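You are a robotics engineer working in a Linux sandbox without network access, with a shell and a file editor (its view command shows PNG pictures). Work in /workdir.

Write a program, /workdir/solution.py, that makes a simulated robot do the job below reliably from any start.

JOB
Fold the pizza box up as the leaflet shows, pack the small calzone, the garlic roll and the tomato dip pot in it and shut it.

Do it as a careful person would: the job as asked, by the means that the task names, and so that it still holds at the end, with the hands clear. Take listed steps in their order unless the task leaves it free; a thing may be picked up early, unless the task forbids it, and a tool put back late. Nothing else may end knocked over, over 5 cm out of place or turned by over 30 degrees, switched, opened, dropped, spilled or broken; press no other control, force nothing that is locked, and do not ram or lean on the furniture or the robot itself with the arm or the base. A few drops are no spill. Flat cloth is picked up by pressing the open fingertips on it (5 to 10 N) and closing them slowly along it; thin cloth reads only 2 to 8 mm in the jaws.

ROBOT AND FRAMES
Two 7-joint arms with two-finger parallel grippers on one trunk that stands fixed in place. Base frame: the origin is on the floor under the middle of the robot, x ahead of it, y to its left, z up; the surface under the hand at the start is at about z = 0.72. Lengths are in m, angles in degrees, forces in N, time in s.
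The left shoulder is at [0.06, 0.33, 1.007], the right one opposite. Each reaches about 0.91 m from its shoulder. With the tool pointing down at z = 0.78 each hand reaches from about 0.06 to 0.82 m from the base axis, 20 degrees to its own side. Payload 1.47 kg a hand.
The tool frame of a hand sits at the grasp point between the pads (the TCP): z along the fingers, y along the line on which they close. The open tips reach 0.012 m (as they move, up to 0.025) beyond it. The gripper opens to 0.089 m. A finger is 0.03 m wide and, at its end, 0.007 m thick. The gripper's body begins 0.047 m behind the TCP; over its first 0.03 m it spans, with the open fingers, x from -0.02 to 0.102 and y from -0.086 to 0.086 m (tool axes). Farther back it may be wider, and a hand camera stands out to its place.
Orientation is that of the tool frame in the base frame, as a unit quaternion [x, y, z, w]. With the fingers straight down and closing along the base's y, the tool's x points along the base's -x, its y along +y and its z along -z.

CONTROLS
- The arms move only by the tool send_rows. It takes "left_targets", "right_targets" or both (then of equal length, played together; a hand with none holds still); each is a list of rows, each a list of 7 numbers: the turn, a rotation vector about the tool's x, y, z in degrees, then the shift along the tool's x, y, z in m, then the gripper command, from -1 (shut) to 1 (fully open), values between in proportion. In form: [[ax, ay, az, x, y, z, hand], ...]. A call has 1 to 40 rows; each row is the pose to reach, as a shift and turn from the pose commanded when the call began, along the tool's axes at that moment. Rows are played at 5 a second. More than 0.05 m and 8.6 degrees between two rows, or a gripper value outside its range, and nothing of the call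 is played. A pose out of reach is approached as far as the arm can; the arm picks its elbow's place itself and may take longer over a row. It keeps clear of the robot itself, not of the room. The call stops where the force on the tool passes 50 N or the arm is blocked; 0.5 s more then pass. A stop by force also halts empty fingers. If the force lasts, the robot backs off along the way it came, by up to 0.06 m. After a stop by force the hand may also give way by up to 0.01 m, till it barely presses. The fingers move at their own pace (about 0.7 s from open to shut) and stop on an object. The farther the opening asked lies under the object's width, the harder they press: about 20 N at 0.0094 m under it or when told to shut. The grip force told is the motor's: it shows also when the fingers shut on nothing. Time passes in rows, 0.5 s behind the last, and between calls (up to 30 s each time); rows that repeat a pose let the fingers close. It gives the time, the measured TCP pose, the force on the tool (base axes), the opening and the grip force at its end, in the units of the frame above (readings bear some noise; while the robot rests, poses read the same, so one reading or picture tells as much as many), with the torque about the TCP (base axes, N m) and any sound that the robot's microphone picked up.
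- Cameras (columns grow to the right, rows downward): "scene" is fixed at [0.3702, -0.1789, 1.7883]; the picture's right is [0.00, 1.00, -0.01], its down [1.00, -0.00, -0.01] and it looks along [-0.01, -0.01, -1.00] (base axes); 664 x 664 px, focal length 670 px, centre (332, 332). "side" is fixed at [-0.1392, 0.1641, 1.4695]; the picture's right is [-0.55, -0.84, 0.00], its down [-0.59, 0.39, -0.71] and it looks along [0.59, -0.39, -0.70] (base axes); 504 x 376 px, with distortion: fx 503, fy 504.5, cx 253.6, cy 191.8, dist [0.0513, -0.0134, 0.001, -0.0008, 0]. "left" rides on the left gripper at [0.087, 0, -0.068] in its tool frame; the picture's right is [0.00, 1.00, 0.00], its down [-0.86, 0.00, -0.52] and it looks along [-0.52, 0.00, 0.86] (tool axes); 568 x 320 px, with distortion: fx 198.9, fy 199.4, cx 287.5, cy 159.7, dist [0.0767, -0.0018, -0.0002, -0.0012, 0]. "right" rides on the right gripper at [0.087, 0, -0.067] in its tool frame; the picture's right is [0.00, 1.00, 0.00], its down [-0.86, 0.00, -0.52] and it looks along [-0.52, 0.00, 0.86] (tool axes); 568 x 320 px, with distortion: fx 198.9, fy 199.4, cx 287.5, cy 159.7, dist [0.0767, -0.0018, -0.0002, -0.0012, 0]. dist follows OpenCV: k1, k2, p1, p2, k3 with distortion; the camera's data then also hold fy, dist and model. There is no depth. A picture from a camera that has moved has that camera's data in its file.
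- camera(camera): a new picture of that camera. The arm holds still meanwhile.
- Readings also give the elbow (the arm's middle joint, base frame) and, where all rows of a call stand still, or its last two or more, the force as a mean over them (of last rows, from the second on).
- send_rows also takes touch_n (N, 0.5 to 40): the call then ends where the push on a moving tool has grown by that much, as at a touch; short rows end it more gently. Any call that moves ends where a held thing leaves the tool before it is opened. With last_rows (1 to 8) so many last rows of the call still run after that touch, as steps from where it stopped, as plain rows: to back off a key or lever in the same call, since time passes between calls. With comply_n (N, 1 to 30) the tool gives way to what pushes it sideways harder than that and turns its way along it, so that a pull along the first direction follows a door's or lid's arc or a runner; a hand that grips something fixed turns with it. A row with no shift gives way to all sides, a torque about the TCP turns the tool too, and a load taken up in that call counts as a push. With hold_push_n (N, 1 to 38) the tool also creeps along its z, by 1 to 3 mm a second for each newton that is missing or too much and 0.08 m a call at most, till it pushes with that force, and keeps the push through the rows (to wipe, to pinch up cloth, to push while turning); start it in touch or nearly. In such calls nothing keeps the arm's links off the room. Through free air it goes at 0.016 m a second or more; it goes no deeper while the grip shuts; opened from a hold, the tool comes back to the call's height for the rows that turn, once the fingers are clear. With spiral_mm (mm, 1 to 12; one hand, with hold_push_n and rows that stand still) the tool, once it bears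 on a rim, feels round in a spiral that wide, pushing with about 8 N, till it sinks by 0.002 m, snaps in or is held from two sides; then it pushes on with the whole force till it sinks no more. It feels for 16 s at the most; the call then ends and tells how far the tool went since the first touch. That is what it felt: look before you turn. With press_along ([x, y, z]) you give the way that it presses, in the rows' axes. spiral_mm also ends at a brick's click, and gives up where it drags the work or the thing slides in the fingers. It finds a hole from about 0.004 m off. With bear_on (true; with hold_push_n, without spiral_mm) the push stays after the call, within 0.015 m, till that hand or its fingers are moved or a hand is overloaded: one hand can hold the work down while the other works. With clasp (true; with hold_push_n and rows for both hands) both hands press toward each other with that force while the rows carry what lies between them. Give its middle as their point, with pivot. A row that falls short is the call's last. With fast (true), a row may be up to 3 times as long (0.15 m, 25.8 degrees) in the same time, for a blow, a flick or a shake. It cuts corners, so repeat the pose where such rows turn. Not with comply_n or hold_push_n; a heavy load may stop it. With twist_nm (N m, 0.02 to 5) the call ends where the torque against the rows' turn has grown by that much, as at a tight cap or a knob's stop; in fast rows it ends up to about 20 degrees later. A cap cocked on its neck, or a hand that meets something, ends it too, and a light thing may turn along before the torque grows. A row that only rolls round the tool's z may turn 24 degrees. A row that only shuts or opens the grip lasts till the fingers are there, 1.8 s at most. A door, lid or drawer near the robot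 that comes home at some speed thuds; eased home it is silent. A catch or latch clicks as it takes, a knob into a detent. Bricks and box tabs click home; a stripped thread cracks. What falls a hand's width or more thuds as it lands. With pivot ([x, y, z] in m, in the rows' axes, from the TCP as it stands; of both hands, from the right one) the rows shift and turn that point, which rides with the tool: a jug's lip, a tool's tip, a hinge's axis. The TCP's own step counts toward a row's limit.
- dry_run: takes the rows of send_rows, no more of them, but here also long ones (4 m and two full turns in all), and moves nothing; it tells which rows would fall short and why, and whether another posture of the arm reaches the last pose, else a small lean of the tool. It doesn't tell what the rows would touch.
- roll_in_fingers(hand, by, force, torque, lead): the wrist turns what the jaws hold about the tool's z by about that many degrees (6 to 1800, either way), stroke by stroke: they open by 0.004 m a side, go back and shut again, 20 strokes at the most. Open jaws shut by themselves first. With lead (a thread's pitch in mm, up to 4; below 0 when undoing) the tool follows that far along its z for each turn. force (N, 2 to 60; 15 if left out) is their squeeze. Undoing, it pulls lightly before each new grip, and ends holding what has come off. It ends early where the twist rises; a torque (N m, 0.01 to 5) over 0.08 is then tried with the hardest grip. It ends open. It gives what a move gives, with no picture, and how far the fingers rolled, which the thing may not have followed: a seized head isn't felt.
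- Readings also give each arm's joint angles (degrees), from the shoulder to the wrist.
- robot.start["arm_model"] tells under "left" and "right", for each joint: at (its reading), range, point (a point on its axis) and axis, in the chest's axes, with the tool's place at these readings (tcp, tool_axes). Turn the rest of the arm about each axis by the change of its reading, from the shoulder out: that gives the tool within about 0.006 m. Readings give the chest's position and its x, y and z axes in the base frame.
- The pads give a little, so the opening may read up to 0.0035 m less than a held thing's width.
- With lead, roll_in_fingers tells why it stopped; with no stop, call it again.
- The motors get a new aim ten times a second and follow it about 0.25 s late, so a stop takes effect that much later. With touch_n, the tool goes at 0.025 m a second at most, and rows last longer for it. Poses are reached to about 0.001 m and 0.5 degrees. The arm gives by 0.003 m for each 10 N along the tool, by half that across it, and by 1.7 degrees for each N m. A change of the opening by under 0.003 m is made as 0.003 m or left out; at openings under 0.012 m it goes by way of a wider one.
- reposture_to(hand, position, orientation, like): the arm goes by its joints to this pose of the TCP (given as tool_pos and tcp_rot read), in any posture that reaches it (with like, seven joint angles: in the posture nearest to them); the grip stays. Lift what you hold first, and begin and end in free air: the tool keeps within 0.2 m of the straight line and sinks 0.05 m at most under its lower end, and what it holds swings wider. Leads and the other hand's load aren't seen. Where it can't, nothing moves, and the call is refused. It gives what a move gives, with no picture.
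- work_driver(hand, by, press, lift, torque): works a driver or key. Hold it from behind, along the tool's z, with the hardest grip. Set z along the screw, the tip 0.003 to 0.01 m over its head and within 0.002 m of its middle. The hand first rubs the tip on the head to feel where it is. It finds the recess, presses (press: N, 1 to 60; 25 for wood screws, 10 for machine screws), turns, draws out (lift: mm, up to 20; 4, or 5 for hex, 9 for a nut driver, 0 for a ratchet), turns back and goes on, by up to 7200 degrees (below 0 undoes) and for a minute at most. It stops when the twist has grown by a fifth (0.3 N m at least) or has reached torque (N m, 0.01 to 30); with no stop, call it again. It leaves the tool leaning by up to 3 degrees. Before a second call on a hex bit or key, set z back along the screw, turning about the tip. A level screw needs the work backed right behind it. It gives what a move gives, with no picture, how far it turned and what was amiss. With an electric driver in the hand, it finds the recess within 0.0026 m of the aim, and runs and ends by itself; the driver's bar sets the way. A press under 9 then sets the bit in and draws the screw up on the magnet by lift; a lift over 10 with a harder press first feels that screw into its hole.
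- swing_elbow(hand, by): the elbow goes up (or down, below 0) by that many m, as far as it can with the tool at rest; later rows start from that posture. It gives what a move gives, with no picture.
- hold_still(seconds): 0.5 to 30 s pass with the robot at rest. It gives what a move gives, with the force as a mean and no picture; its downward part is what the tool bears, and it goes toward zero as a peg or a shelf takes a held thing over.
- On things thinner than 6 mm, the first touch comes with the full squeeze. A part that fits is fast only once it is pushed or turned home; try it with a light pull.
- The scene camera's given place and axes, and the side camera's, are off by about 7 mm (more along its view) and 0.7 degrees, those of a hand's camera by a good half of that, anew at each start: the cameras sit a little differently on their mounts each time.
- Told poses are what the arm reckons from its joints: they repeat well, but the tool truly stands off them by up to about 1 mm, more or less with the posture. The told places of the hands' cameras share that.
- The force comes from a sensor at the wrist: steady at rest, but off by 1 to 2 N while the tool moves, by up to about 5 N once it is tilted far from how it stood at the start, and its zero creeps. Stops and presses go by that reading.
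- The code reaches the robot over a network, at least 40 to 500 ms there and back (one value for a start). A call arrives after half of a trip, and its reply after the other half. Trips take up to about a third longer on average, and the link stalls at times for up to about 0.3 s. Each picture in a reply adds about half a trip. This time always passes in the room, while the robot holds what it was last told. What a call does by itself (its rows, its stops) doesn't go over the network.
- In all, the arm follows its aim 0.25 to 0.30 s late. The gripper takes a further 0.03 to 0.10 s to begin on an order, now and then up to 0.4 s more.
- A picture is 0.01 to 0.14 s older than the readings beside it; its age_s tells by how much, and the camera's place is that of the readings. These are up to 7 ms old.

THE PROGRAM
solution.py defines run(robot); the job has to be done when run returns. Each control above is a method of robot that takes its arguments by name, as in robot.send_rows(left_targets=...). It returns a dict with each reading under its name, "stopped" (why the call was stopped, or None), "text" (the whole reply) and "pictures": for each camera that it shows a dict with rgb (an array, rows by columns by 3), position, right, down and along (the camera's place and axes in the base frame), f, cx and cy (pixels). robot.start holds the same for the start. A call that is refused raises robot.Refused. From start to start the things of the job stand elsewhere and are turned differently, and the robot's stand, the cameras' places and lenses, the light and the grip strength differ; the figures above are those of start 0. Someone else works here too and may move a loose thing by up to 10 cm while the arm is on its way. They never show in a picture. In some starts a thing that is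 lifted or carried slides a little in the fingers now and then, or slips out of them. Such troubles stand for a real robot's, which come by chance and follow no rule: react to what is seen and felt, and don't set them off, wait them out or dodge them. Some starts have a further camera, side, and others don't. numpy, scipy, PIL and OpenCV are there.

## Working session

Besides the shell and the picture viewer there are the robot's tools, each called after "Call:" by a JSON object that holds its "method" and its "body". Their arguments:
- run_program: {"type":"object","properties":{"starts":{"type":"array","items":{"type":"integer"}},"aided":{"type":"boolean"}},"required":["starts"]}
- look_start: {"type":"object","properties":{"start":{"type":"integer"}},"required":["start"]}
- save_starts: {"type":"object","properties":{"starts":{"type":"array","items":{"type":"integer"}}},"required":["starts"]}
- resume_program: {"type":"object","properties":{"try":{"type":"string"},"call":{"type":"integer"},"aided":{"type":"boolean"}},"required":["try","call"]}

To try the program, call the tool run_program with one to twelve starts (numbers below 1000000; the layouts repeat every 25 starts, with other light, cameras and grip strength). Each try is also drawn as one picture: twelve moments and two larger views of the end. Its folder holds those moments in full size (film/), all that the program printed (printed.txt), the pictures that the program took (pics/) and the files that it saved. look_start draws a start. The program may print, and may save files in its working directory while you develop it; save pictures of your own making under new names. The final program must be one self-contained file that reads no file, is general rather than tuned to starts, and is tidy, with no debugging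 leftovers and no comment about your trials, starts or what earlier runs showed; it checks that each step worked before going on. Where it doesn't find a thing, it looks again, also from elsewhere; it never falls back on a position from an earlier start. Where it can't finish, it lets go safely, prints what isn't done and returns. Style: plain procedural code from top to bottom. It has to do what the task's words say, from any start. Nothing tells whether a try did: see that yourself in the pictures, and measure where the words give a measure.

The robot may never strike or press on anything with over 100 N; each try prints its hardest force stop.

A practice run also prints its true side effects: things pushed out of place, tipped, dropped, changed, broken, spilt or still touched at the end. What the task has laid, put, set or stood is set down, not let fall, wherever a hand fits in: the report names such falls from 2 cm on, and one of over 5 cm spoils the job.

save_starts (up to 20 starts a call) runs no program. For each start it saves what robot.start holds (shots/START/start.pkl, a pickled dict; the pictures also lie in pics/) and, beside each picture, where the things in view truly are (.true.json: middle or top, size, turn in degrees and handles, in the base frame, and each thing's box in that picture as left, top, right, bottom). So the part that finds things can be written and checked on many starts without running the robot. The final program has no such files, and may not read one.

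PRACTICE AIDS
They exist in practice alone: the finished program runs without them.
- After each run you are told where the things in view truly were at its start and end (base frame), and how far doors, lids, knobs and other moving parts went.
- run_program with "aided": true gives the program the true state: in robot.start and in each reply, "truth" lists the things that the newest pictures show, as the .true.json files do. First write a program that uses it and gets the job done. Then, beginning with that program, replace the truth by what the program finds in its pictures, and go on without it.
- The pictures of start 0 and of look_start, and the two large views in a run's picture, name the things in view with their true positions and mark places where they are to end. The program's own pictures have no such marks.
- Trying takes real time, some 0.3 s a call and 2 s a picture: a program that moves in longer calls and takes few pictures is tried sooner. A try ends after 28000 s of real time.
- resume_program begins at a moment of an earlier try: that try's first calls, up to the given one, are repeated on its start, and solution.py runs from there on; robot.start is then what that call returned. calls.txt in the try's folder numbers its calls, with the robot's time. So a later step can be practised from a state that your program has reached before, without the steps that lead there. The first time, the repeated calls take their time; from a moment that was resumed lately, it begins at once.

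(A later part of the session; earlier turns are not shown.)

Call:
{"method": "run_program", "body": {"starts": [1,5,9,12,13,16,18,19,20,21,23,10], "aided": true}}

```text
start 1: the program ran to its end; ended at 21 s after 12 calls; force stops 0; side effects: none; picture: runs/047_start1/film.png
truly, at the start (base frame, m): pizza box middle [0.381, -0.164, 0.721], turned -145.0 degrees; small calzone middle [0.366, 0.174, 0.748], turned 90.0 degrees; pizza box inside top [0.382, -0.165, 0.723], turned -145.0 degrees; garlic roll middle [0.486, 0.175, 0.748], turned -90.0 degrees; tomato dip pot middle [0.568, 0.175, 0.748], turned 90.0 degrees; serving board middle [0.451, 0.175, 0.726], turned 90.0 degrees; folded red t-shirt middle [0.379, 0.442, 0.751], turned -89.0 degrees; folded red t-shirt middle [0.388, 0.447, 0.73], turned -91.0 degrees; pizza box left front ear middle [0.409, 0.017, 0.721], turned to -0.0 degrees (shut 90.0, open 0.0); pizza box back wall middle [0.455, -0.271, 0.721], turned to -0.0 degrees (shut 90.0, open 0.0); pizza box left side middle [0.484, -0.092, 0.721], turned to 0.0 degrees (shut 90.0, open 0.0); pizza box left back ear middle [0.558, -0.2, 0.721], turned to 0.0 degrees (shut 90.0, open 0.0); pizza box right side middle [0.277, -0.235, 0.721], turned to 0.0 degrees (shut 90.0, open 0.0); pizza box front wall middle [0.306, -0.056, 0.721], turned to -0.0 degrees (shut 90.0, open 0.0); pizza box right back ear middle [0.351, -0.342, 0.721], turned to 0.0 degrees (shut 90.0, open 0.0); pizza box wall top middle [0.291, -0.033, 0.721], turned to 0.0 degrees (shut 90.0, open 0.0)
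truly, at the end (base frame, m): pizza box middle [0.381, -0.164, 0.721], turned -145.0 degrees; small calzone middle [0.366, 0.174, 0.748], turned 90.0 degrees; pizza box inside top [0.382, -0.165, 0.723], turned -145.0 degrees; garlic roll middle [0.486, 0.175, 0.748], turned -90.0 degrees; tomato dip pot middle [0.568, 0.175, 0.748], turned 90.0 degrees; pizza box right back ear middle [0.351, -0.342, 0.721], turned to 0.0 degrees (shut 90.0, open 0.0); pizza box right side middle [0.277, -0.235, 0.721], turned to 0.0 degrees (shut 90.0, open 0.0); pizza box left front ear middle [0.409, 0.017, 0.721], turned to -0.0 degrees (shut 90.0, open 0.0); pizza box left side middle [0.484, -0.092, 0.721], turned to 0.0 degrees (shut 90.0, open 0.0); pizza box back wall middle [0.455, -0.271, 0.721], turned to -0.0 degrees (shut 90.0, open 0.0); serving board middle [0.451, 0.175, 0.726], turned 90.0 degrees; pizza box right lid wing middle [0.433, -0.443, 0.721], turned to 0.0 degrees (shut 90.0, open 0.0); pizza box right front ear middle [0.202, -0.126, 0.721], turned to -0.0 degrees (shut 90.0, open 0.0); pizza box front wall middle [0.306, -0.056, 0.721], turned to -0.0 degrees (shut 90.0, open 0.0); pizza box lid middle [0.526, -0.375, 0.721], turned to 0.0 degrees (shut 90.0, open 0.0); pizza box wall top middle [0.291, -0.033, 0.721], turned to 0.0 degrees (shut 90.0, open 0.0)
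truly, parts that move: pizza box left front ear turns from 90 (shut) to 0 (open) degrees: -0 at the start, -0 to -0 on the way, -0 at the end; pizza box back wall turns from 90 (shut) to 0 (open) degrees: -0 at the start, -0 to -0 on the way, -0 at the end; pizza box left side turns from 90 (shut) to 0 (open) degrees: 0 at the start, 0 to 0 on the way, 0 at the end; pizza box left back ear turns from 90 (shut) to 0 (open) degrees: 0 at the start, 0 to 0 on the way, 0 at the end; pizza box right side turns from 90 (shut) to 0 (open) degrees: 0 at the start, 0 to 0 on the way, 0 at the end; pizza box front wall turns from 90 (shut) to 0 (open) degrees: -0 at the start, -0 to -0 on the way, -0 at the end; pizza box right back ear turns from 90 (shut) to 0 (open) degrees: 0 at the start, 0 to 0 on the way, 0 at the end; pizza box wall top turns from 90 (shut) to 0 (open) degrees: 0 at the start, 0 to 0 on the way, 0 at the end
left joints [24.6, 10.8, 11.1, 90.4, -2.2, 79.1, 35.7] elbow [0.1521, 0.2771, 1.285]
right joints [28.9, -42.1, -13.1, 138.0, -8.4, 83.3, -160.2] elbow [-0.0729, -0.4171, 1.2588]

start 5: the program ran to its end; ended at 23 s after 12 calls; force stops 0; side effects: none; picture: runs/047_start5/film.png
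truly, at the start (base frame, m): pizza box middle [0.377, -0.135, 0.721], turned -162.0 degrees; small calzone middle [0.433, 0.199, 0.748], turned -107.0 degrees; pizza box inside top [0.377, -0.137, 0.723], turned -162.0 degrees; garlic roll middle [0.318, 0.233, 0.748], turned 73.0 degrees; tomato dip pot middle [0.24, 0.257, 0.748], turned -107.0 degrees; pizza box left side middle [0.496, -0.095, 0.721], turned to 0.0 degrees (shut 90.0, open 0.0); box leaflet middle [0.696, -0.1, 0.853], turned -83.0 degrees; pizza box left front ear middle [0.454, 0.03, 0.721], turned to -0.0 degrees (shut 90.0, open 0.0); folded red t-shirt middle [0.38, 0.492, 0.751], turned -89.0 degrees; pizza box front wall middle [0.335, -0.011, 0.721], turned to -0.0 degrees (shut 90.0, open 0.0); pizza box left back ear middle [0.537, -0.219, 0.721], turned to 0.0 degrees (shut 90.0, open 0.0); pizza box back wall middle [0.418, -0.259, 0.721], turned to 0.0 degrees (shut 90.0, open 0.0); serving board middle [0.352, 0.223, 0.726], turned -107.0 degrees; pizza box wall top middle [0.327, 0.015, 0.721], turned to -0.0 degrees (shut 90.0, open 0.0); folded red t-shirt middle [0.388, 0.497, 0.73], turned -91.0 degrees; pizza box inner wall middle [0.318, 0.041, 0.721], turned to 0.0 degrees (shut 90.0, open 0.0)
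truly, at the end (base frame, m): pizza box middle [0.377, -0.135, 0.721], turned -162.0 degrees; small calzone middle [0.433, 0.199, 0.748], turned -107.0 degrees; pizza box inside top [0.377, -0.137, 0.723], turned -162.0 degrees; garlic roll middle [0.318, 0.233, 0.748], turned 73.0 degrees; tomato dip pot middle [0.24, 0.257, 0.748], turned -107.0 degrees; pizza box right back ear middle [0.299, -0.298, 0.721], turned to 0.0 degrees (shut 90.0, open 0.0); pizza box left front ear middle [0.454, 0.03, 0.721], turned to -0.0 degrees (shut 90.0, open 0.0); box leaflet middle [0.696, -0.1, 0.853], turned -83.0 degrees; pizza box back wall middle [0.418, -0.259, 0.721], turned to 0.0 degrees (shut 90.0, open 0.0); pizza box left side middle [0.496, -0.095, 0.721], turned to 0.0 degrees (shut 90.0, open 0.0); pizza box right side middle [0.258, -0.175, 0.721], turned to 0.0 degrees (shut 90.0, open 0.0); pizza box right lid wing middle [0.349, -0.418, 0.721], turned to 0.0 degrees (shut 90.0, open 0.0); pizza box lid middle [0.458, -0.378, 0.721], turned to 0.0 degrees (shut 90.0, open 0.0); pizza box front wall middle [0.335, -0.011, 0.721], turned to -0.0 degrees (shut 90.0, open 0.0); pizza box wall top middle [0.327, 0.015, 0.721], turned to -0.0 degrees (shut 90.0, open 0.0); pizza box inner wall middle [0.318, 0.041, 0.721], turned to 0.0 degrees (shut 90.0, open 0.0)
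truly, parts that move: pizza box left side turns from 90 (shut) to 0 (open) degrees: 0 at the start, 0 to 0 on the way, 0 at the end; pizza box left front ear turns from 90 (shut) to 0 (open) degrees: -0 at the start, -0 to -0 on the way, -0 at the end; pizza box front wall turns from 90 (shut) to 0 (open) degrees: -0 at the start, -0 to -0 on the way, -0 at the end; pizza box left back ear turns from 90 (shut) to 0 (open) degrees: 0 at the start, 0 to 0 on the way, 0 at the end; pizza box back wall turns from 90 (shut) to 0 (open) degrees: 0 at the start, 0 to 0 on the way, 0 at the end; pizza box wall top turns from 90 (shut) to 0 (open) degrees: -0 at the start, -0 to -0 on the way, -0 at the end; pizza box inner wall turns from 90 (shut) to 0 (open) degrees: 0 at the start, 0 to 0 on the way, 0 at the end; pizza box right side turns from 90 (shut) to 0 (open) degrees: 0 at the start, 0 to 0 on the way, 0 at the end
left joints [23.2, 10.9, 12.6, 90.3, -2.5, 79.2, 36.0] elbow [0.153, 0.2779, 1.285]
right joints [29.0, -41.8, -13.0, 137.6, -8.5, 83.7, -160.0] elbow [-0.0721, -0.4157, 1.2601]

start 9: the program ran to its end; ended at 21 s after 12 calls; force stops 0; side effects: none; picture: runs/047_start9/film.png
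truly, at the start (base frame, m): pizza box middle [0.331, -0.115, 0.721], turned -178.0 degrees; small calzone middle [0.464, 0.233, 0.748], turned -77.0 degrees; pizza box inside top [0.331, -0.117, 0.723], turned -178.0 degrees; garlic roll middle [0.347, 0.206, 0.748], turned 103.0 degrees; tomato dip pot middle [0.267, 0.187, 0.748], turned -77.0 degrees; pizza box left side middle [0.457, -0.11, 0.721], turned to 0.0 degrees (shut 90.0, open 0.0); pizza box left back ear middle [0.461, -0.24, 0.721], turned to 0.0 degrees (shut 90.0, open 0.0); pizza box back wall middle [0.336, -0.246, 0.721], turned to -0.0 degrees (shut 90.0, open 0.0); pizza box left front ear middle [0.452, 0.022, 0.721], turned to -0.0 degrees (shut 90.0, open 0.0); pizza box front wall middle [0.326, 0.016, 0.721], turned to -0.0 degrees (shut 90.0, open 0.0); box leaflet middle [0.728, -0.174, 0.853], turned -106.0 degrees; serving board middle [0.381, 0.214, 0.726], turned -77.0 degrees; pizza box wall top middle [0.325, 0.043, 0.721], turned to 0.0 degrees (shut 90.0, open 0.0); pizza box left lid wing middle [0.457, -0.37, 0.721], turned to 0.0 degrees (shut 90.0, open 0.0); folded red t-shirt middle [0.379, 0.492, 0.751], turned -89.0 degrees; pizza box right side middle [0.205, -0.119, 0.721], turned to 0.0 degrees (shut 90.0, open 0.0)
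truly, at the end (base frame, m): pizza box middle [0.331, -0.115, 0.721], turned -178.0 degrees; small calzone middle [0.464, 0.233, 0.748], turned -77.0 degrees; pizza box inside top [0.331, -0.117, 0.723], turned -178.0 degrees; garlic roll middle [0.347, 0.206, 0.748], turned 103.0 degrees; tomato dip pot middle [0.267, 0.187, 0.748], turned -77.0 degrees; pizza box back wall middle [0.336, -0.246, 0.721], turned to -0.0 degrees (shut 90.0, open 0.0); pizza box left front ear middle [0.452, 0.022, 0.721], turned to -0.0 degrees (shut 90.0, open 0.0); pizza box lid middle [0.341, -0.371, 0.721], turned to 0.0 degrees (shut 90.0, open 0.0); pizza box right back ear middle [0.211, -0.25, 0.721], turned to 0.0 degrees (shut 90.0, open 0.0); pizza box left back ear middle [0.461, -0.24, 0.721], turned to 0.0 degrees (shut 90.0, open 0.0); pizza box right lid wing middle [0.225, -0.379, 0.721], turned to 0.0 degrees (shut 90.0, open 0.0); pizza box left side middle [0.457, -0.11, 0.721], turned to 0.0 degrees (shut 90.0, open 0.0); pizza box left lid wing middle [0.457, -0.37, 0.721], turned to 0.0 degrees (shut 90.0, open 0.0); pizza box front wall middle [0.326, 0.016, 0.721], turned to -0.0 degrees (shut 90.0, open 0.0); pizza box wall top middle [0.325, 0.043, 0.721], turned to 0.0 degrees (shut 90.0, open 0.0); pizza box inner wall middle [0.324, 0.07, 0.721], turned to 0.0 degrees (shut 90.0, open 0.0)
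truly, parts that move: pizza box left side turns from 90 (shut) to 0 (open) degrees: 0 at the start, 0 to 0 on the way, 0 at the end; pizza box left back ear turns from 90 (shut) to 0 (open) degrees: 0 at the start, 0 to 0 on the way, 0 at the end; pizza box back wall turns from 90 (shut) to 0 (open) degrees: -0 at the start, -0 to -0 on the way, -0 at the end; pizza box left front ear turns from 90 (shut) to 0 (open) degrees: -0 at the start, -0 to -0 on the way, -0 at the end; pizza box front wall turns from 90 (shut) to 0 (open) degrees: -0 at the start, -0 to -0 on the way, -0 at the end; pizza box wall top turns from 90 (shut) to 0 (open) degrees: 0 at the start, 0 to 0 on the way, 0 at the end; pizza box left lid wing turns from 90 (shut) to 0 (open) degrees: 0 at the start, 0 to 0 on the way, 0 at the end; pizza box right side turns from 90 (shut) to 0 (open) degrees: 0 at the start, 0 to 0 on the way, 0 at the end
left joints [22.5, 10.9, 13.1, 90.0, -2.2, 79.2, 36.0] elbow [0.153, 0.279, 1.285]
right joints [29.0, -41.6, -12.9, 137.5, -8.7, 83.8, -159.8] elbow [-0.071, -0.4161, 1.2601]

start 12: the program ran to its end; ended at 21 s after 12 calls; force stops 0; side effects: none; picture: runs/047_start12/film.png
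truly, at the start (base frame, m): pizza box middle [0.559, -0.191, 0.721], turned 161.0 degrees; small calzone middle [0.702, 0.12, 0.748], turned -82.0 degrees; pizza box inside top [0.558, -0.193, 0.723], turned 161.0 degrees; garlic roll middle [0.583, 0.104, 0.748], turned 98.0 degrees; tomato dip pot middle [0.502, 0.093, 0.748], turned -82.0 degrees; pizza box right side middle [0.44, -0.151, 0.721], turned to 0.0 degrees (shut 90.0, open 0.0); pizza box right back ear middle [0.398, -0.274, 0.721], turned to 0.0 degrees (shut 90.0, open 0.0); pizza box right front ear middle [0.483, -0.025, 0.721], turned to -0.0 degrees (shut 90.0, open 0.0); pizza box back wall middle [0.516, -0.315, 0.721], turned to -0.0 degrees (shut 90.0, open 0.0); pizza box front wall middle [0.601, -0.068, 0.721], turned to -0.0 degrees (shut 90.0, open 0.0); pizza box wall top middle [0.61, -0.042, 0.721], turned to 0.0 degrees (shut 90.0, open 0.0); pizza box inner wall middle [0.619, -0.016, 0.721], turned to 0.0 degrees (shut 90.0, open 0.0); serving board middle [0.618, 0.109, 0.726], turned -82.0 degrees; folded red t-shirt middle [0.529, 0.392, 0.751], turned -89.0 degrees; pizza box left side middle [0.678, -0.232, 0.721], turned to 0.0 degrees (shut 90.0, open 0.0); pizza box right lid wing middle [0.365, -0.399, 0.721], turned to 0.0 degrees (shut 90.0, open 0.0)
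truly, at the end (base frame, m): pizza box middle [0.559, -0.191, 0.721], turned 161.0 degrees; small calzone middle [0.702, 0.12, 0.748], turned -82.0 degrees; pizza box inside top [0.558, -0.193, 0.723], turned 161.0 degrees; garlic roll middle [0.583, 0.104, 0.748], turned 98.0 degrees; tomato dip pot middle [0.502, 0.093, 0.748], turned -82.0 degrees; pizza box right front ear middle [0.483, -0.025, 0.721], turned to -0.0 degrees (shut 90.0, open 0.0); pizza box right back ear middle [0.398, -0.274, 0.721], turned to 0.0 degrees (shut 90.0, open 0.0); pizza box inner wall middle [0.619, -0.016, 0.721], turned to 0.0 degrees (shut 90.0, open 0.0); pizza box right lid wing middle [0.365, -0.399, 0.721], turned to 0.0 degrees (shut 90.0, open 0.0); pizza box wall top middle [0.61, -0.042, 0.721], turned to 0.0 degrees (shut 90.0, open 0.0); serving board middle [0.618, 0.109, 0.726], turned -82.0 degrees; pizza box front wall middle [0.601, -0.068, 0.721], turned to -0.0 degrees (shut 90.0, open 0.0); pizza box right side middle [0.44, -0.151, 0.721], turned to 0.0 degrees (shut 90.0, open 0.0); pizza box back wall middle [0.516, -0.315, 0.721], turned to -0.0 degrees (shut 90.0, open 0.0); pizza box lid middle [0.476, -0.434, 0.721], turned to 0.0 degrees (shut 90.0, open 0.0); pizza box left front ear middle [0.72, -0.107, 0.721], turned to -0.0 degrees (shut 90.0, open 0.0)
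truly, parts that move: pizza box right side turns from 90 (shut) to 0 (open) degrees: 0 at the start, 0 to 0 on the way, 0 at the end; pizza box right back ear turns from 90 (shut) to 0 (open) degrees: 0 at the start, 0 to 0 on the way, 0 at the end; pizza box right front ear turns from 90 (shut) to 0 (open) degrees: -0 at the start, -0 to -0 on the way, -0 at the end; pizza box back wall turns from 90 (shut) to 0 (open) degrees: -0 at the start, -0 to -0 on the way, -0 at the end; pizza box front wall turns from 90 (shut) to 0 (open) degrees: -0 at the start, -0 to -0 on the way, -0 at the end; pizza box wall top turns from 90 (shut) to 0 (open) degrees: 0 at the start, 0 to 0 on the way, 0 at the end; pizza box inner wall turns from 90 (shut) to 0 (open) degrees: 0 at the start, 0 to 0 on the way, 0 at the end; pizza box left side turns from 90 (shut) to 0 (open) degrees: 0 at the start, 0 to 0 on the way, 0 at the end
left joints [22.9, 11.3, 12.9, 89.9, -2.7, 79.3, 36.4] elbow [0.154, 0.2772, 1.284]
right joints [29.7, -42.0, -13.4, 137.7, -8.9, 83.7, -159.3] elbow [-0.071, -0.4189, 1.259]

start 13: the program ran to its end; ended at 22 s after 12 calls; force stops 0; side effects: none; picture: runs/047_start13/film.png
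truly, at the start (base frame, m): pizza box middle [0.508, -0.178, 0.721], turned -169.0 degrees; small calzone middle [0.432, 0.173, 0.748], turned 62.0 degrees; pizza box inside top [0.508, -0.18, 0.723], turned -169.0 degrees; garlic roll middle [0.538, 0.116, 0.748], turned -118.0 degrees; tomato dip pot middle [0.61, 0.078, 0.748], turned 62.0 degrees; pizza box back wall middle [0.533, -0.306, 0.721], turned to -0.0 degrees (shut 90.0, open 0.0); serving board middle [0.507, 0.133, 0.726], turned 62.0 degrees; pizza box left back ear middle [0.656, -0.282, 0.721], turned to 0.0 degrees (shut 90.0, open 0.0); pizza box lid middle [0.557, -0.43, 0.721], turned to 0.0 degrees (shut 90.0, open 0.0); pizza box left lid wing middle [0.671, -0.411, 0.721], turned to 0.0 degrees (shut 90.0, open 0.0); box leaflet middle [0.844, -0.313, 0.853], turned -71.0 degrees; pizza box left side middle [0.631, -0.154, 0.721], turned to 0.0 degrees (shut 90.0, open 0.0); pizza box inner wall middle [0.473, 0.004, 0.721], turned to 0.0 degrees (shut 90.0, open 0.0); pizza box right back ear middle [0.409, -0.33, 0.721], turned to 0.0 degrees (shut 90.0, open 0.0); folded red t-shirt middle [0.479, 0.392, 0.751], turned -89.0 degrees; pizza box wall top middle [0.478, -0.023, 0.721], turned to 0.0 degrees (shut 90.0, open 0.0)
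truly, at the end (base frame, m): pizza box middle [0.508, -0.178, 0.721], turned -169.0 degrees; small calzone middle [0.432, 0.173, 0.748], turned 62.0 degrees; pizza box inside top [0.508, -0.18, 0.723], turned -169.0 degrees; garlic roll middle [0.538, 0.116, 0.748], turned -118.0 degrees; tomato dip pot middle [0.61, 0.078, 0.748], turned 62.0 degrees; pizza box inner wall middle [0.473, 0.004, 0.721], turned to 0.0 degrees (shut 90.0, open 0.0); pizza box wall top middle [0.478, -0.023, 0.721], turned to 0.0 degrees (shut 90.0, open 0.0); pizza box front wall middle [0.483, -0.05, 0.721], turned to -0.0 degrees (shut 90.0, open 0.0); serving board middle [0.507, 0.133, 0.726], turned 62.0 degrees; pizza box right back ear middle [0.409, -0.33, 0.721], turned to 0.0 degrees (shut 90.0, open 0.0); pizza box right side middle [0.385, -0.202, 0.721], turned to 0.0 degrees (shut 90.0, open 0.0); pizza box left front ear middle [0.606, -0.024, 0.721], turned to -0.0 degrees (shut 90.0, open 0.0); pizza box right front ear middle [0.36, -0.072, 0.721], turned to -0.0 degrees (shut 90.0, open 0.0); pizza box back wall middle [0.533, -0.306, 0.721], turned to -0.0 degrees (shut 90.0, open 0.0); pizza box right lid wing middle [0.443, -0.455, 0.721], turned to 0.0 degrees (shut 90.0, open 0.0); pizza box left side middle [0.631, -0.154, 0.721], turned to 0.0 degrees (shut 90.0, open 0.0)
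truly, parts that move: pizza box back wall turns from 90 (shut) to 0 (open) degrees: -0 at the start, -0 to -0 on the way, -0 at the end; pizza box left back ear turns from 90 (shut) to 0 (open) degrees: 0 at the start, 0 to 0 on the way, 0 at the end; pizza box lid turns from 90 (shut) to 0 (open) degrees: 0 at the start, 0 to 0 on the way, 0 at the end; pizza box left lid wing turns from 90 (shut) to 0 (open) degrees: 0 at the start, 0 to 0 on the way, 0 at the end; pizza box left side turns from 90 (shut) to 0 (open) degrees: 0 at the start, 0 to 0 on the way, 0 at the end; pizza box inner wall turns from 90 (shut) to 0 (open) degrees: 0 at the start, 0 to 0 on the way, 0 at the end; pizza box right back ear turns from 90 (shut) to 0 (open) degrees: 0 at the start, 0 to 0 on the way, 0 at the end; pizza box wall top turns from 90 (shut) to 0 (open) degrees: 0 at the start, 0 to 0 on the way, 0 at the end
left joints [23.0, 10.9, 12.9, 90.1, -2.6, 79.3, 36.1] elbow [0.153, 0.278, 1.2851]
right joints [28.6, -42.2, -12.9, 138.2, -8.3, 83.1, -160.2] elbow [-0.074, -0.4161, 1.258]

start 16: the program ran to its end; ended at 21 s after 12 calls; force stops 0; side effects: none; picture: runs/047_start16/film.png
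truly, at the start (base frame, m): pizza box middle [0.372, -0.083, 0.721], turned -175.0 degrees; small calzone middle [0.394, 0.198, 0.748], turned 76.0 degrees; pizza box inside top [0.372, -0.085, 0.723], turned -175.0 degrees; garlic roll middle [0.511, 0.168, 0.748], turned -104.0 degrees; tomato dip pot middle [0.59, 0.148, 0.748], turned 76.0 degrees; serving board middle [0.477, 0.177, 0.726], turned 76.0 degrees; pizza box back wall middle [0.384, -0.213, 0.721], turned to -0.0 degrees (shut 90.0, open 0.0); pizza box left back ear middle [0.509, -0.201, 0.721], turned to 0.0 degrees (shut 90.0, open 0.0); pizza box left side middle [0.497, -0.072, 0.721], turned to 0.0 degrees (shut 90.0, open 0.0); pizza box inner wall middle [0.355, 0.101, 0.721], turned to 0.0 degrees (shut 90.0, open 0.0); pizza box left front ear middle [0.485, 0.06, 0.721], turned to -0.0 degrees (shut 90.0, open 0.0); pizza box wall top middle [0.358, 0.075, 0.721], turned to 0.0 degrees (shut 90.0, open 0.0); pizza box front wall middle [0.36, 0.047, 0.721], turned to -0.0 degrees (shut 90.0, open 0.0); folded red t-shirt middle [0.429, 0.442, 0.751], turned -89.0 degrees; pizza box right back ear middle [0.259, -0.224, 0.721], turned to 0.0 degrees (shut 90.0, open 0.0); pizza box lid middle [0.395, -0.338, 0.721], turned to 0.0 degrees (shut 90.0, open 0.0)
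truly, at the end (base frame, m): pizza box middle [0.372, -0.083, 0.721], turned -175.0 degrees; small calzone middle [0.394, 0.198, 0.748], turned 76.0 degrees; pizza box inside top [0.372, -0.085, 0.723], turned -175.0 degrees; garlic roll middle [0.511, 0.168, 0.748], turned -104.0 degrees; tomato dip pot middle [0.59, 0.148, 0.748], turned 76.0 degrees; pizza box left front ear middle [0.485, 0.06, 0.721], turned to -0.0 degrees (shut 90.0, open 0.0); pizza box back wall middle [0.384, -0.213, 0.721], turned to -0.0 degrees (shut 90.0, open 0.0); pizza box lid middle [0.395, -0.338, 0.721], turned to 0.0 degrees (shut 90.0, open 0.0); pizza box right lid wing middle [0.28, -0.352, 0.721], turned to 0.0 degrees (shut 90.0, open 0.0); pizza box right back ear middle [0.259, -0.224, 0.721], turned to 0.0 degrees (shut 90.0, open 0.0); pizza box left side middle [0.497, -0.072, 0.721], turned to 0.0 degrees (shut 90.0, open 0.0); serving board middle [0.477, 0.177, 0.726], turned 76.0 degrees; pizza box front wall middle [0.36, 0.047, 0.721], turned to -0.0 degrees (shut 90.0, open 0.0); pizza box wall top middle [0.358, 0.075, 0.721], turned to 0.0 degrees (shut 90.0, open 0.0); pizza box inner wall middle [0.355, 0.101, 0.721], turned to 0.0 degrees (shut 90.0, open 0.0); pizza box left lid wing middle [0.511, -0.331, 0.721], turned to 0.0 degrees (shut 90.0, open 0.0)
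truly, parts that move: pizza box back wall turns from 90 (shut) to 0 (open) degrees: -0 at the start, -0 to -0 on the way, -0 at the end; pizza box left back ear turns from 90 (shut) to 0 (open) degrees: 0 at the start, 0 to 0 on the way, 0 at the end; pizza box left side turns from 90 (shut) to 0 (open) degrees: 0 at the start, 0 to 0 on the way, 0 at the end; pizza box inner wall turns from 90 (shut) to 0 (open) degrees: 0 at the start, 0 to 0 on the way, 0 at the end; pizza box left front ear turns from 90 (shut) to 0 (open) degrees: -0 at the start, -0 to -0 on the way, -0 at the end; pizza box wall top turns from 90 (shut) to 0 (open) degrees: 0 at the start, 0 to 0 on the way, 0 at the end; pizza box front wall turns from 90 (shut) to 0 (open) degrees: -0 at the start, -0 to -0 on the way, -0 at the end; pizza box right back ear turns from 90 (shut) to 0 (open) degrees: 0 at the start, 0 to 0 on the way, 0 at the end
left joints [22.9, 11.0, 13.0, 90.1, -2.7, 79.4, 36.1] elbow [0.1529, 0.278, 1.2851]
right joints [28.9, -42.2, -13.0, 138.1, -8.5, 83.2, -159.5] elbow [-0.0731, -0.4169, 1.2581]

start 18: the program ran to its end; ended at 20 s after 12 calls; force stops 0; side effects: none; picture: runs/047_start18/film.png
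truly, at the start (base frame, m): pizza box middle [0.411, -0.223, 0.721], turned -175.0 degrees; small calzone middle [0.424, 0.222, 0.748], turned 51.0 degrees; pizza box inside top [0.411, -0.225, 0.723], turned -175.0 degrees; garlic roll middle [0.517, 0.146, 0.748], turned -129.0 degrees; tomato dip pot middle [0.581, 0.094, 0.748], turned 51.0 degrees; serving board middle [0.49, 0.168, 0.726], turned 51.0 degrees; pizza box inner wall middle [0.396, -0.038, 0.721], turned to 0.0 degrees (shut 90.0, open 0.0); pizza box wall top middle [0.398, -0.065, 0.721], turned to -0.0 degrees (shut 90.0, open 0.0); pizza box front wall middle [0.4, -0.093, 0.721], turned to -0.0 degrees (shut 90.0, open 0.0); pizza box left side middle [0.536, -0.213, 0.721], turned to 0.0 degrees (shut 90.0, open 0.0); pizza box left front ear middle [0.525, -0.081, 0.721], turned to -0.0 degrees (shut 90.0, open 0.0); pizza box right side middle [0.286, -0.233, 0.721], turned to 0.0 degrees (shut 90.0, open 0.0); pizza box right front ear middle [0.275, -0.101, 0.721], turned to -0.0 degrees (shut 90.0, open 0.0); pizza box back wall middle [0.421, -0.353, 0.721], turned to 0.0 degrees (shut 90.0, open 0.0); folded red t-shirt middle [0.429, 0.442, 0.751], turned -89.0 degrees; pizza box left back ear middle [0.546, -0.343, 0.721], turned to 0.0 degrees (shut 90.0, open 0.0)
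truly, at the end (base frame, m): pizza box middle [0.411, -0.223, 0.721], turned -175.0 degrees; small calzone middle [0.424, 0.222, 0.748], turned 51.0 degrees; pizza box inside top [0.411, -0.225, 0.723], turned -175.0 degrees; garlic roll middle [0.517, 0.146, 0.748], turned -129.0 degrees; tomato dip pot middle [0.581, 0.094, 0.748], turned 51.0 degrees; pizza box right side middle [0.286, -0.233, 0.721], turned to 0.0 degrees (shut 90.0, open 0.0); pizza box right back ear middle [0.296, -0.363, 0.721], turned to 0.0 degrees (shut 90.0, open 0.0); pizza box left front ear middle [0.525, -0.081, 0.721], turned to -0.0 degrees (shut 90.0, open 0.0); pizza box back wall middle [0.421, -0.353, 0.721], turned to 0.0 degrees (shut 90.0, open 0.0); pizza box inner wall middle [0.396, -0.038, 0.721], turned to 0.0 degrees (shut 90.0, open 0.0); serving board middle [0.49, 0.168, 0.726], turned 51.0 degrees; pizza box wall top middle [0.398, -0.065, 0.721], turned to -0.0 degrees (shut 90.0, open 0.0); pizza box front wall middle [0.4, -0.093, 0.721], turned to -0.0 degrees (shut 90.0, open 0.0); pizza box right front ear middle [0.275, -0.101, 0.721], turned to -0.0 degrees (shut 90.0, open 0.0); pizza box right lid wing middle [0.316, -0.491, 0.721], turned to 0.0 degrees (shut 90.0, open 0.0); pizza box left side middle [0.536, -0.213, 0.721], turned to 0.0 degrees (shut 90.0, open 0.0)
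truly, parts that move: pizza box inner wall turns from 90 (shut) to 0 (open) degrees: 0 at the start, 0 to 0 on the way, 0 at the end; pizza box wall top turns from 90 (shut) to 0 (open) degrees: -0 at the start, -0 to -0 on the way, -0 at the end; pizza box front wall turns from 90 (shut) to 0 (open) degrees: -0 at the start, -0 to -0 on the way, -0 at the end; pizza box left side turns from 90 (shut) to 0 (open) degrees: 0 at the start, 0 to 0 on the way, 0 at the end; pizza box left front ear turns from 90 (shut) to 0 (open) degrees: -0 at the start, -0 to -0 on the way, -0 at the end; pizza box right side turns from 90 (shut) to 0 (open) degrees: 0 at the start, 0 to 0 on the way, 0 at the end; pizza box right front ear turns from 90 (shut) to 0 (open) degrees: -0 at the start, -0 to -0 on the way, -0 at the end; pizza box back wall turns from 90 (shut) to 0 (open) degrees: 0 at the start, 0 to 0 on the way, 0 at the end
left joints [22.8, 11.2, 13.2, 90.0, -2.9, 79.4, 36.7] elbow [0.154, 0.2772, 1.284]
right joints [29.4, -42.2, -12.9, 138.0, -9.0, 83.4, -159.3] elbow [-0.0731, -0.4178, 1.258]

start 19: the program ran to its end; ended at 21 s after 12 calls; force stops 0; side effects: none; picture: runs/047_start19/film.png
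truly, at the start (base frame, m): pizza box middle [0.435, -0.202, 0.721], turned 173.0 degrees; small calzone middle [0.535, 0.168, 0.748], turned -87.0 degrees; pizza box inside top [0.435, -0.204, 0.723], turned 173.0 degrees; garlic roll middle [0.415, 0.161, 0.748], turned 93.0 degrees; tomato dip pot middle [0.333, 0.156, 0.748], turned -87.0 degrees; serving board middle [0.45, 0.163, 0.726], turned -87.0 degrees; pizza box front wall middle [0.451, -0.072, 0.721], turned to -0.0 degrees (shut 90.0, open 0.0); pizza box wall top middle [0.455, -0.045, 0.721], turned to -0.0 degrees (shut 90.0, open 0.0); pizza box right side middle [0.311, -0.187, 0.721], turned to 0.0 degrees (shut 90.0, open 0.0); pizza box left side middle [0.56, -0.217, 0.721], turned to 0.0 degrees (shut 90.0, open 0.0); pizza box inner wall middle [0.458, -0.018, 0.721], turned to 0.0 degrees (shut 90.0, open 0.0); pizza box right front ear middle [0.327, -0.055, 0.721], turned to -0.0 degrees (shut 90.0, open 0.0); pizza box left front ear middle [0.576, -0.086, 0.721], turned to -0.0 degrees (shut 90.0, open 0.0); pizza box back wall middle [0.42, -0.332, 0.721], turned to 0.0 degrees (shut 90.0, open 0.0); pizza box right back ear middle [0.295, -0.316, 0.721], turned to 0.0 degrees (shut 90.0, open 0.0); pizza box left back ear middle [0.544, -0.346, 0.721], turned to 0.0 degrees (shut 90.0, open 0.0)
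truly, at the end (base frame, m): pizza box middle [0.435, -0.202, 0.721], turned 173.0 degrees; small calzone middle [0.535, 0.168, 0.748], turned -87.0 degrees; pizza box inside top [0.435, -0.204, 0.723], turned 173.0 degrees; garlic roll middle [0.415, 0.161, 0.748], turned 93.0 degrees; tomato dip pot middle [0.333, 0.156, 0.748], turned -87.0 degrees; pizza box right back ear middle [0.295, -0.316, 0.721], turned to 0.0 degrees (shut 90.0, open 0.0); pizza box inner wall middle [0.458, -0.018, 0.721], turned to 0.0 degrees (shut 90.0, open 0.0); pizza box wall top middle [0.455, -0.045, 0.721], turned to -0.0 degrees (shut 90.0, open 0.0); pizza box right side middle [0.311, -0.187, 0.721], turned to 0.0 degrees (shut 90.0, open 0.0); pizza box back wall middle [0.42, -0.332, 0.721], turned to 0.0 degrees (shut 90.0, open 0.0); pizza box front wall middle [0.451, -0.072, 0.721], turned to -0.0 degrees (shut 90.0, open 0.0); serving board middle [0.45, 0.163, 0.726], turned -87.0 degrees; pizza box left front ear middle [0.576, -0.086, 0.721], turned to -0.0 degrees (shut 90.0, open 0.0); pizza box right lid wing middle [0.289, -0.446, 0.721], turned to 0.0 degrees (shut 90.0, open 0.0); pizza box lid middle [0.405, -0.456, 0.721], turned to 0.0 degrees (shut 90.0, open 0.0); pizza box right front ear middle [0.327, -0.055, 0.721], turned to -0.0 degrees (shut 90.0, open 0.0)
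truly, parts that move: pizza box front wall turns from 90 (shut) to 0 (open) degrees: -0 at the start, -0 to -0 on the way, -0 at the end; pizza box wall top turns from 90 (shut) to 0 (open) degrees: -0 at the start, -0 to -0 on the way, -0 at the end; pizza box right side turns from 90 (shut) to 0 (open) degrees: 0 at the start, 0 to 0 on the way, 0 at the end; pizza box left side turns from 90 (shut) to 0 (open) degrees: 0 at the start, 0 to 0 on the way, 0 at the end; pizza box inner wall turns from 90 (shut) to 0 (open) degrees: 0 at the start, 0 to 0 on the way, 0 at the end; pizza box right front ear turns from 90 (shut) to 0 (open) degrees: -0 at the start, -0 to -0 on the way, -0 at the end; pizza box left front ear turns from 90 (shut) to 0 (open) degrees: -0 at the start, -0 to -0 on the way, -0 at the end; pizza box back wall turns from 90 (shut) to 0 (open) degrees: 0 at the start, 0 to 0 on the way, 0 at the end
left joints [23.0, 11.0, 12.7, 90.0, -2.6, 79.3, 36.1] elbow [0.153, 0.2781, 1.2849]
right joints [28.5, -42.1, -12.6, 137.9, -8.3, 83.5, -159.9] elbow [-0.0739, -0.416, 1.2591]

start 20: the program ran to its end; ended at 17 s after 12 calls; force stops 0; side effects: none; picture: runs/047_start20/film.png
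truly, at the start (base frame, m): pizza box middle [0.485, 0.022, 0.721], turned 165.0 degrees; small calzone middle [0.404, 0.327, 0.748], turned 80.0 degrees; pizza box inside top [0.484, 0.02, 0.723], turned 165.0 degrees; garlic roll middle [0.522, 0.307, 0.748], turned -100.0 degrees; tomato dip pot middle [0.603, 0.293, 0.748], turned 80.0 degrees; serving board middle [0.488, 0.312, 0.726], turned 80.0 degrees; pizza box back wall middle [0.45, -0.104, 0.721], turned to -0.0 degrees (shut 90.0, open 0.0); pizza box inner wall middle [0.534, 0.2, 0.721], turned to 0.0 degrees (shut 90.0, open 0.0); folded red t-shirt middle [0.429, 0.542, 0.751], turned -89.0 degrees; pizza box right front ear middle [0.399, 0.183, 0.721], turned to -0.0 degrees (shut 90.0, open 0.0); pizza box right back ear middle [0.329, -0.07, 0.721], turned to 0.0 degrees (shut 90.0, open 0.0); pizza box wall top middle [0.527, 0.174, 0.721], turned to 0.0 degrees (shut 90.0, open 0.0); pizza box left back ear middle [0.571, -0.137, 0.721], turned to 0.0 degrees (shut 90.0, open 0.0); pizza box right side middle [0.364, 0.055, 0.721], turned to 0.0 degrees (shut 90.0, open 0.0); pizza box left side middle [0.606, -0.012, 0.721], turned to 0.0 degrees (shut 90.0, open 0.0); folded red t-shirt middle [0.438, 0.547, 0.73], turned -91.0 degrees
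truly, at the end (base frame, m): pizza box middle [0.485, 0.022, 0.721], turned 165.0 degrees; small calzone middle [0.404, 0.327, 0.748], turned 80.0 degrees; pizza box inside top [0.484, 0.02, 0.723], turned 165.0 degrees; garlic roll middle [0.522, 0.307, 0.748], turned -100.0 degrees; tomato dip pot middle [0.603, 0.293, 0.748], turned 80.0 degrees; pizza box lid flap middle [0.384, -0.342, 0.721], turned to 0.0 degrees (shut 90.0, open 0.0); pizza box right lid wing middle [0.304, -0.197, 0.721], turned to 0.0 degrees (shut 90.0, open 0.0); pizza box lid middle [0.417, -0.225, 0.721], turned to 0.0 degrees (shut 90.0, open 0.0); pizza box left side middle [0.606, -0.012, 0.721], turned to 0.0 degrees (shut 90.0, open 0.0); pizza box front wall middle [0.52, 0.148, 0.721], turned to -0.0 degrees (shut 90.0, open 0.0); pizza box right side middle [0.364, 0.055, 0.721], turned to 0.0 degrees (shut 90.0, open 0.0); pizza box back wall middle [0.45, -0.104, 0.721], turned to -0.0 degrees (shut 90.0, open 0.0); pizza box wall top middle [0.527, 0.174, 0.721], turned to 0.0 degrees (shut 90.0, open 0.0); pizza box left front ear middle [0.641, 0.116, 0.721], turned to -0.0 degrees (shut 90.0, open 0.0); pizza box inner wall middle [0.534, 0.2, 0.721], turned to 0.0 degrees (shut 90.0, open 0.0); pizza box left back ear middle [0.571, -0.137, 0.721], turned to 0.0 degrees (shut 90.0, open 0.0)
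truly, parts that move: pizza box back wall turns from 90 (shut) to 0 (open) degrees: -0 at the start, -0 to -0 on the way, -0 at the end; pizza box inner wall turns from 90 (shut) to 0 (open) degrees: 0 at the start, 0 to 0 on the way, 0 at the end; pizza box right front ear turns from 90 (shut) to 0 (open) degrees: -0 at the start, -0 to -0 on the way, -0 at the end; pizza box right back ear turns from 90 (shut) to 0 (open) degrees: 0 at the start, 0 to 0 on the way, 0 at the end; pizza box wall top turns from 90 (shut) to 0 (open) degrees: 0 at the start, 0 to 0 on the way, 0 at the end; pizza box left back ear turns from 90 (shut) to 0 (open) degrees: 0 at the start, 0 to 0 on the way, 0 at the end; pizza box right side turns from 90 (shut) to 0 (open) degrees: 0 at the start, 0 to 0 on the way, 0 at the end; pizza box left side turns from 90 (shut) to 0 (open) degrees: 0 at the start, 0 to 0 on the way, 0 at the end
left joints [23.4, 11.1, 12.5, 90.1, -2.4, 79.4, 35.8] elbow [0.154, 0.277, 1.2851]
right joints [28.6, -41.6, -12.8, 137.5, -8.5, 83.7, -160.3] elbow [-0.0719, -0.4149, 1.2598]

start 21: the program ran to its end; ended at 21 s after 12 calls; force stops 0; side effects: none; picture: runs/047_start21/film.png
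truly, at the start (base frame, m): pizza box middle [0.375, -0.103, 0.721], turned -176.0 degrees; small calzone middle [0.558, 0.151, 0.748], turned -98.0 degrees; pizza box inside top [0.375, -0.105, 0.723], turned -176.0 degrees; garlic roll middle [0.439, 0.169, 0.748], turned 82.0 degrees; tomato dip pot middle [0.358, 0.181, 0.748], turned -98.0 degrees; serving board middle [0.474, 0.164, 0.726], turned -98.0 degrees; pizza box left side middle [0.501, -0.095, 0.721], turned to 0.0 degrees (shut 90.0, open 0.0); pizza box left back ear middle [0.509, -0.225, 0.721], turned to 0.0 degrees (shut 90.0, open 0.0); pizza box back wall middle [0.384, -0.234, 0.721], turned to -0.0 degrees (shut 90.0, open 0.0); pizza box inner wall middle [0.363, 0.081, 0.721], turned to 0.0 degrees (shut 90.0, open 0.0); pizza box wall top middle [0.365, 0.055, 0.721], turned to 0.0 degrees (shut 90.0, open 0.0); pizza box left front ear middle [0.492, 0.037, 0.721], turned to -0.0 degrees (shut 90.0, open 0.0); pizza box front wall middle [0.367, 0.027, 0.721], turned to -0.0 degrees (shut 90.0, open 0.0); folded red t-shirt middle [0.38, 0.392, 0.751], turned -89.0 degrees; pizza box right side middle [0.25, -0.112, 0.721], turned to 0.0 degrees (shut 90.0, open 0.0); pizza box right back ear middle [0.259, -0.242, 0.721], turned to 0.0 degrees (shut 90.0, open 0.0)
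truly, at the end (base frame, m): pizza box middle [0.375, -0.103, 0.721], turned -176.0 degrees; small calzone middle [0.558, 0.151, 0.748], turned -98.0 degrees; pizza box inside top [0.375, -0.105, 0.723], turned -176.0 degrees; garlic roll middle [0.439, 0.169, 0.748], turned 82.0 degrees; tomato dip pot middle [0.358, 0.181, 0.748], turned -98.0 degrees; pizza box left front ear middle [0.492, 0.037, 0.721], turned to -0.0 degrees (shut 90.0, open 0.0); pizza box back wall middle [0.384, -0.234, 0.721], turned to -0.0 degrees (shut 90.0, open 0.0); pizza box right back ear middle [0.259, -0.242, 0.721], turned to 0.0 degrees (shut 90.0, open 0.0); pizza box lid middle [0.392, -0.359, 0.721], turned to 0.0 degrees (shut 90.0, open 0.0); pizza box right lid wing middle [0.277, -0.37, 0.721], turned to 0.0 degrees (shut 90.0, open 0.0); pizza box left side middle [0.501, -0.095, 0.721], turned to 0.0 degrees (shut 90.0, open 0.0); serving board middle [0.474, 0.164, 0.726], turned -98.0 degrees; pizza box front wall middle [0.367, 0.027, 0.721], turned to -0.0 degrees (shut 90.0, open 0.0); pizza box wall top middle [0.365, 0.055, 0.721], turned to 0.0 degrees (shut 90.0, open 0.0); pizza box inner wall middle [0.363, 0.081, 0.721], turned to 0.0 degrees (shut 90.0, open 0.0); pizza box right side middle [0.25, -0.112, 0.721], turned to 0.0 degrees (shut 90.0, open 0.0)
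truly, parts that move: pizza box left side turns from 90 (shut) to 0 (open) degrees: 0 at the start, 0 to 0 on the way, 0 at the end; pizza box left back ear turns from 90 (shut) to 0 (open) degrees: 0 at the start, 0 to 0 on the way, 0 at the end; pizza box back wall turns from 90 (shut) to 0 (open) degrees: -0 at the start, -0 to -0 on the way, -0 at the end; pizza box inner wall turns from 90 (shut) to 0 (open) degrees: 0 at the start, 0 to 0 on the way, 0 at the end; pizza box wall top turns from 90 (shut) to 0 (open) degrees: 0 at the start, 0 to 0 on the way, 0 at the end; pizza box left front ear turns from 90 (shut) to 0 (open) degrees: -0 at the start, -0 to -0 on the way, -0 at the end; pizza box front wall turns from 90 (shut) to 0 (open) degrees: -0 at the start, -0 to -0 on the way, -0 at the end; pizza box right side turns from 90 (shut) to 0 (open) degrees: 0 at the start, 0 to 0 on the way, 0 at the end
left joints [22.3, 10.9, 13.6, 90.3, -2.7, 79.0, 36.2] elbow [0.1529, 0.2791, 1.285]
right joints [29.3, -41.7, -13.1, 137.5, -8.8, 83.8, -159.7] elbow [-0.0711, -0.4171, 1.26]

start 23: the program ran to its end; ended at 19 s after 12 calls; force stops 0; side effects: none; picture: runs/047_start23/film.png
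truly, at the start (base frame, m): pizza box middle [0.416, -0.182, 0.721], turned 168.0 degrees; small calzone middle [0.48, 0.174, 0.748], turned 72.0 degrees; pizza box inside top [0.416, -0.184, 0.723], turned 168.0 degrees; garlic roll middle [0.594, 0.137, 0.748], turned -108.0 degrees; tomato dip pot middle [0.672, 0.112, 0.748], turned 72.0 degrees; pizza box left side middle [0.539, -0.208, 0.721], turned to 0.0 degrees (shut 90.0, open 0.0); pizza box front wall middle [0.443, -0.054, 0.721], turned to -0.0 degrees (shut 90.0, open 0.0); pizza box right side middle [0.293, -0.156, 0.721], turned to 0.0 degrees (shut 90.0, open 0.0); pizza box back wall middle [0.389, -0.31, 0.721], turned to 0.0 degrees (shut 90.0, open 0.0); pizza box wall top middle [0.448, -0.027, 0.721], turned to -0.0 degrees (shut 90.0, open 0.0); pizza box left front ear middle [0.566, -0.078, 0.721], turned to -0.0 degrees (shut 90.0, open 0.0); pizza box inner wall middle [0.454, -0.001, 0.721], turned to 0.0 degrees (shut 90.0, open 0.0); pizza box left back ear middle [0.512, -0.335, 0.721], turned to 0.0 degrees (shut 90.0, open 0.0); pizza box right front ear middle [0.32, -0.027, 0.721], turned to -0.0 degrees (shut 90.0, open 0.0); pizza box right back ear middle [0.267, -0.284, 0.721], turned to 0.0 degrees (shut 90.0, open 0.0); serving board middle [0.56, 0.148, 0.726], turned 72.0 degrees
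truly, at the end (base frame, m): pizza box middle [0.416, -0.182, 0.721], turned 168.0 degrees; small calzone middle [0.48, 0.174, 0.748], turned 72.0 degrees; pizza box inside top [0.416, -0.184, 0.723], turned 168.0 degrees; garlic roll middle [0.594, 0.137, 0.748], turned -108.0 degrees; tomato dip pot middle [0.672, 0.112, 0.748], turned 72.0 degrees; pizza box right back ear middle [0.267, -0.284, 0.721], turned to 0.0 degrees (shut 90.0, open 0.0); pizza box inner wall middle [0.454, -0.001, 0.721], turned to 0.0 degrees (shut 90.0, open 0.0); pizza box back wall middle [0.389, -0.31, 0.721], turned to 0.0 degrees (shut 90.0, open 0.0); pizza box wall top middle [0.448, -0.027, 0.721], turned to -0.0 degrees (shut 90.0, open 0.0); pizza box front wall middle [0.443, -0.054, 0.721], turned to -0.0 degrees (shut 90.0, open 0.0); serving board middle [0.56, 0.148, 0.726], turned 72.0 degrees; pizza box right side middle [0.293, -0.156, 0.721], turned to 0.0 degrees (shut 90.0, open 0.0); pizza box left front ear middle [0.566, -0.078, 0.721], turned to -0.0 degrees (shut 90.0, open 0.0); pizza box right lid wing middle [0.249, -0.412, 0.721], turned to 0.0 degrees (shut 90.0, open 0.0); pizza box lid middle [0.364, -0.433, 0.721], turned to 0.0 degrees (shut 90.0, open 0.0); pizza box left back ear middle [0.512, -0.335, 0.721], turned to 0.0 degrees (shut 90.0, open 0.0)
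truly, parts that move: pizza box left side turns from 90 (shut) to 0 (open) degrees: 0 at the start, 0 to 0 on the way, 0 at the end; pizza box front wall turns from 90 (shut) to 0 (open) degrees: -0 at the start, -0 to -0 on the way, -0 at the end; pizza box right side turns from 90 (shut) to 0 (open) degrees: 0 at the start, 0 to 0 on the way, 0 at the end; pizza box back wall turns from 90 (shut) to 0 (open) degrees: 0 at the start, 0 to 0 on the way, 0 at the end; pizza box wall top turns from 90 (shut) to 0 (open) degrees: -0 at the start, -0 to -0 on the way, -0 at the end; pizza box left front ear turns from 90 (shut) to 0 (open) degrees: -0 at the start, -0 to -0 on the way, -0 at the end; pizza box inner wall turns from 90 (shut) to 0 (open) degrees: 0 at the start, 0 to 0 on the way, 0 at the end; pizza box left back ear turns from 90 (shut) to 0 (open) degrees: 0 at the start, 0 to 0 on the way, 0 at the end
left joints [23.5, 10.8, 12.0, 90.1, -2.1, 79.2, 35.9] elbow [0.153, 0.2782, 1.285]
right joints [29.0, -42.3, -13.1, 138.1, -8.7, 83.3, -159.8] elbow [-0.0741, -0.4178, 1.2581]

start 10: the program ran to its end; ended at 21 s after 12 calls; force stops 0; side effects: none; picture: runs/047_start10/film.png
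truly, at the start (base frame, m): pizza box middle [0.458, -0.191, 0.721], turned 152.0 degrees; small calzone middle [0.364, 0.143, 0.748], turned 107.0 degrees; pizza box inside top [0.457, -0.192, 0.723], turned 152.0 degrees; garlic roll middle [0.479, 0.177, 0.748], turned -73.0 degrees; tomato dip pot middle [0.557, 0.201, 0.748], turned 107.0 degrees; serving board middle [0.445, 0.167, 0.726], turned 107.0 degrees; pizza box right side middle [0.346, -0.133, 0.721], turned to 0.0 degrees (shut 90.0, open 0.0); pizza box right front ear middle [0.408, -0.016, 0.721], turned to -0.0 degrees (shut 90.0, open 0.0); pizza box back wall middle [0.397, -0.307, 0.721], turned to -0.0 degrees (shut 90.0, open 0.0); pizza box right back ear middle [0.286, -0.248, 0.721], turned to 0.0 degrees (shut 90.0, open 0.0); pizza box front wall middle [0.518, -0.075, 0.721], turned to -0.0 degrees (shut 90.0, open 0.0); pizza box left side middle [0.569, -0.249, 0.721], turned to 0.0 degrees (shut 90.0, open 0.0); pizza box inner wall middle [0.543, -0.027, 0.721], turned to 0.0 degrees (shut 90.0, open 0.0); folded red t-shirt middle [0.429, 0.442, 0.751], turned -89.0 degrees; pizza box wall top middle [0.531, -0.051, 0.721], turned to 0.0 degrees (shut 90.0, open 0.0); pizza box left back ear middle [0.509, -0.364, 0.721], turned to 0.0 degrees (shut 90.0, open 0.0)
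truly, at the end (base frame, m): pizza box middle [0.458, -0.191, 0.721], turned 152.0 degrees; small calzone middle [0.364, 0.143, 0.748], turned 107.0 degrees; pizza box inside top [0.457, -0.192, 0.723], turned 152.0 degrees; garlic roll middle [0.479, 0.177, 0.748], turned -73.0 degrees; tomato dip pot middle [0.557, 0.201, 0.748], turned 107.0 degrees; pizza box right back ear middle [0.286, -0.248, 0.721], turned to 0.0 degrees (shut 90.0, open 0.0); pizza box inner wall middle [0.543, -0.027, 0.721], turned to 0.0 degrees (shut 90.0, open 0.0); pizza box back wall middle [0.397, -0.307, 0.721], turned to -0.0 degrees (shut 90.0, open 0.0); pizza box wall top middle [0.531, -0.051, 0.721], turned to 0.0 degrees (shut 90.0, open 0.0); pizza box right front ear middle [0.408, -0.016, 0.721], turned to -0.0 degrees (shut 90.0, open 0.0); pizza box front wall middle [0.518, -0.075, 0.721], turned to -0.0 degrees (shut 90.0, open 0.0); pizza box right lid wing middle [0.235, -0.368, 0.721], turned to 0.0 degrees (shut 90.0, open 0.0); serving board middle [0.445, 0.167, 0.726], turned 107.0 degrees; pizza box lid middle [0.339, -0.418, 0.721], turned to 0.0 degrees (shut 90.0, open 0.0); pizza box right side middle [0.346, -0.133, 0.721], turned to 0.0 degrees (shut 90.0, open 0.0); pizza box left back ear middle [0.509, -0.364, 0.721], turned to 0.0 degrees (shut 90.0, open 0.0)
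truly, parts that move: pizza box right side turns from 90 (shut) to 0 (open) degrees: 0 at the start, 0 to 0 on the way, 0 at the end; pizza box right front ear turns from 90 (shut) to 0 (open) degrees: -0 at the start, -0 to -0 on the way, -0 at the end; pizza box back wall turns from 90 (shut) to 0 (open) degrees: -0 at the start, -0 to -0 on the way, -0 at the end; pizza box right back ear turns from 90 (shut) to 0 (open) degrees: 0 at the start, 0 to 0 on the way, 0 at the end; pizza box front wall turns from 90 (shut) to 0 (open) degrees: -0 at the start, -0 to -0 on the way, -0 at the end; pizza box left side turns from 90 (shut) to 0 (open) degrees: 0 at the start, 0 to 0 on the way, 0 at the end; pizza box inner wall turns from 90 (shut) to 0 (open) degrees: 0 at the start, 0 to 0 on the way, 0 at the end; pizza box wall top turns from 90 (shut) to 0 (open) degrees: 0 at the start, 0 to 0 on the way, 0 at the end
left joints [23.0, 11.3, 13.0, 89.9, -3.0, 79.4, 36.3] elbow [0.1539, 0.277, 1.2841]
right joints [29.1, -42.1, -13.0, 137.9, -8.8, 83.2, -159.8] elbow [-0.073, -0.417, 1.2591]
```

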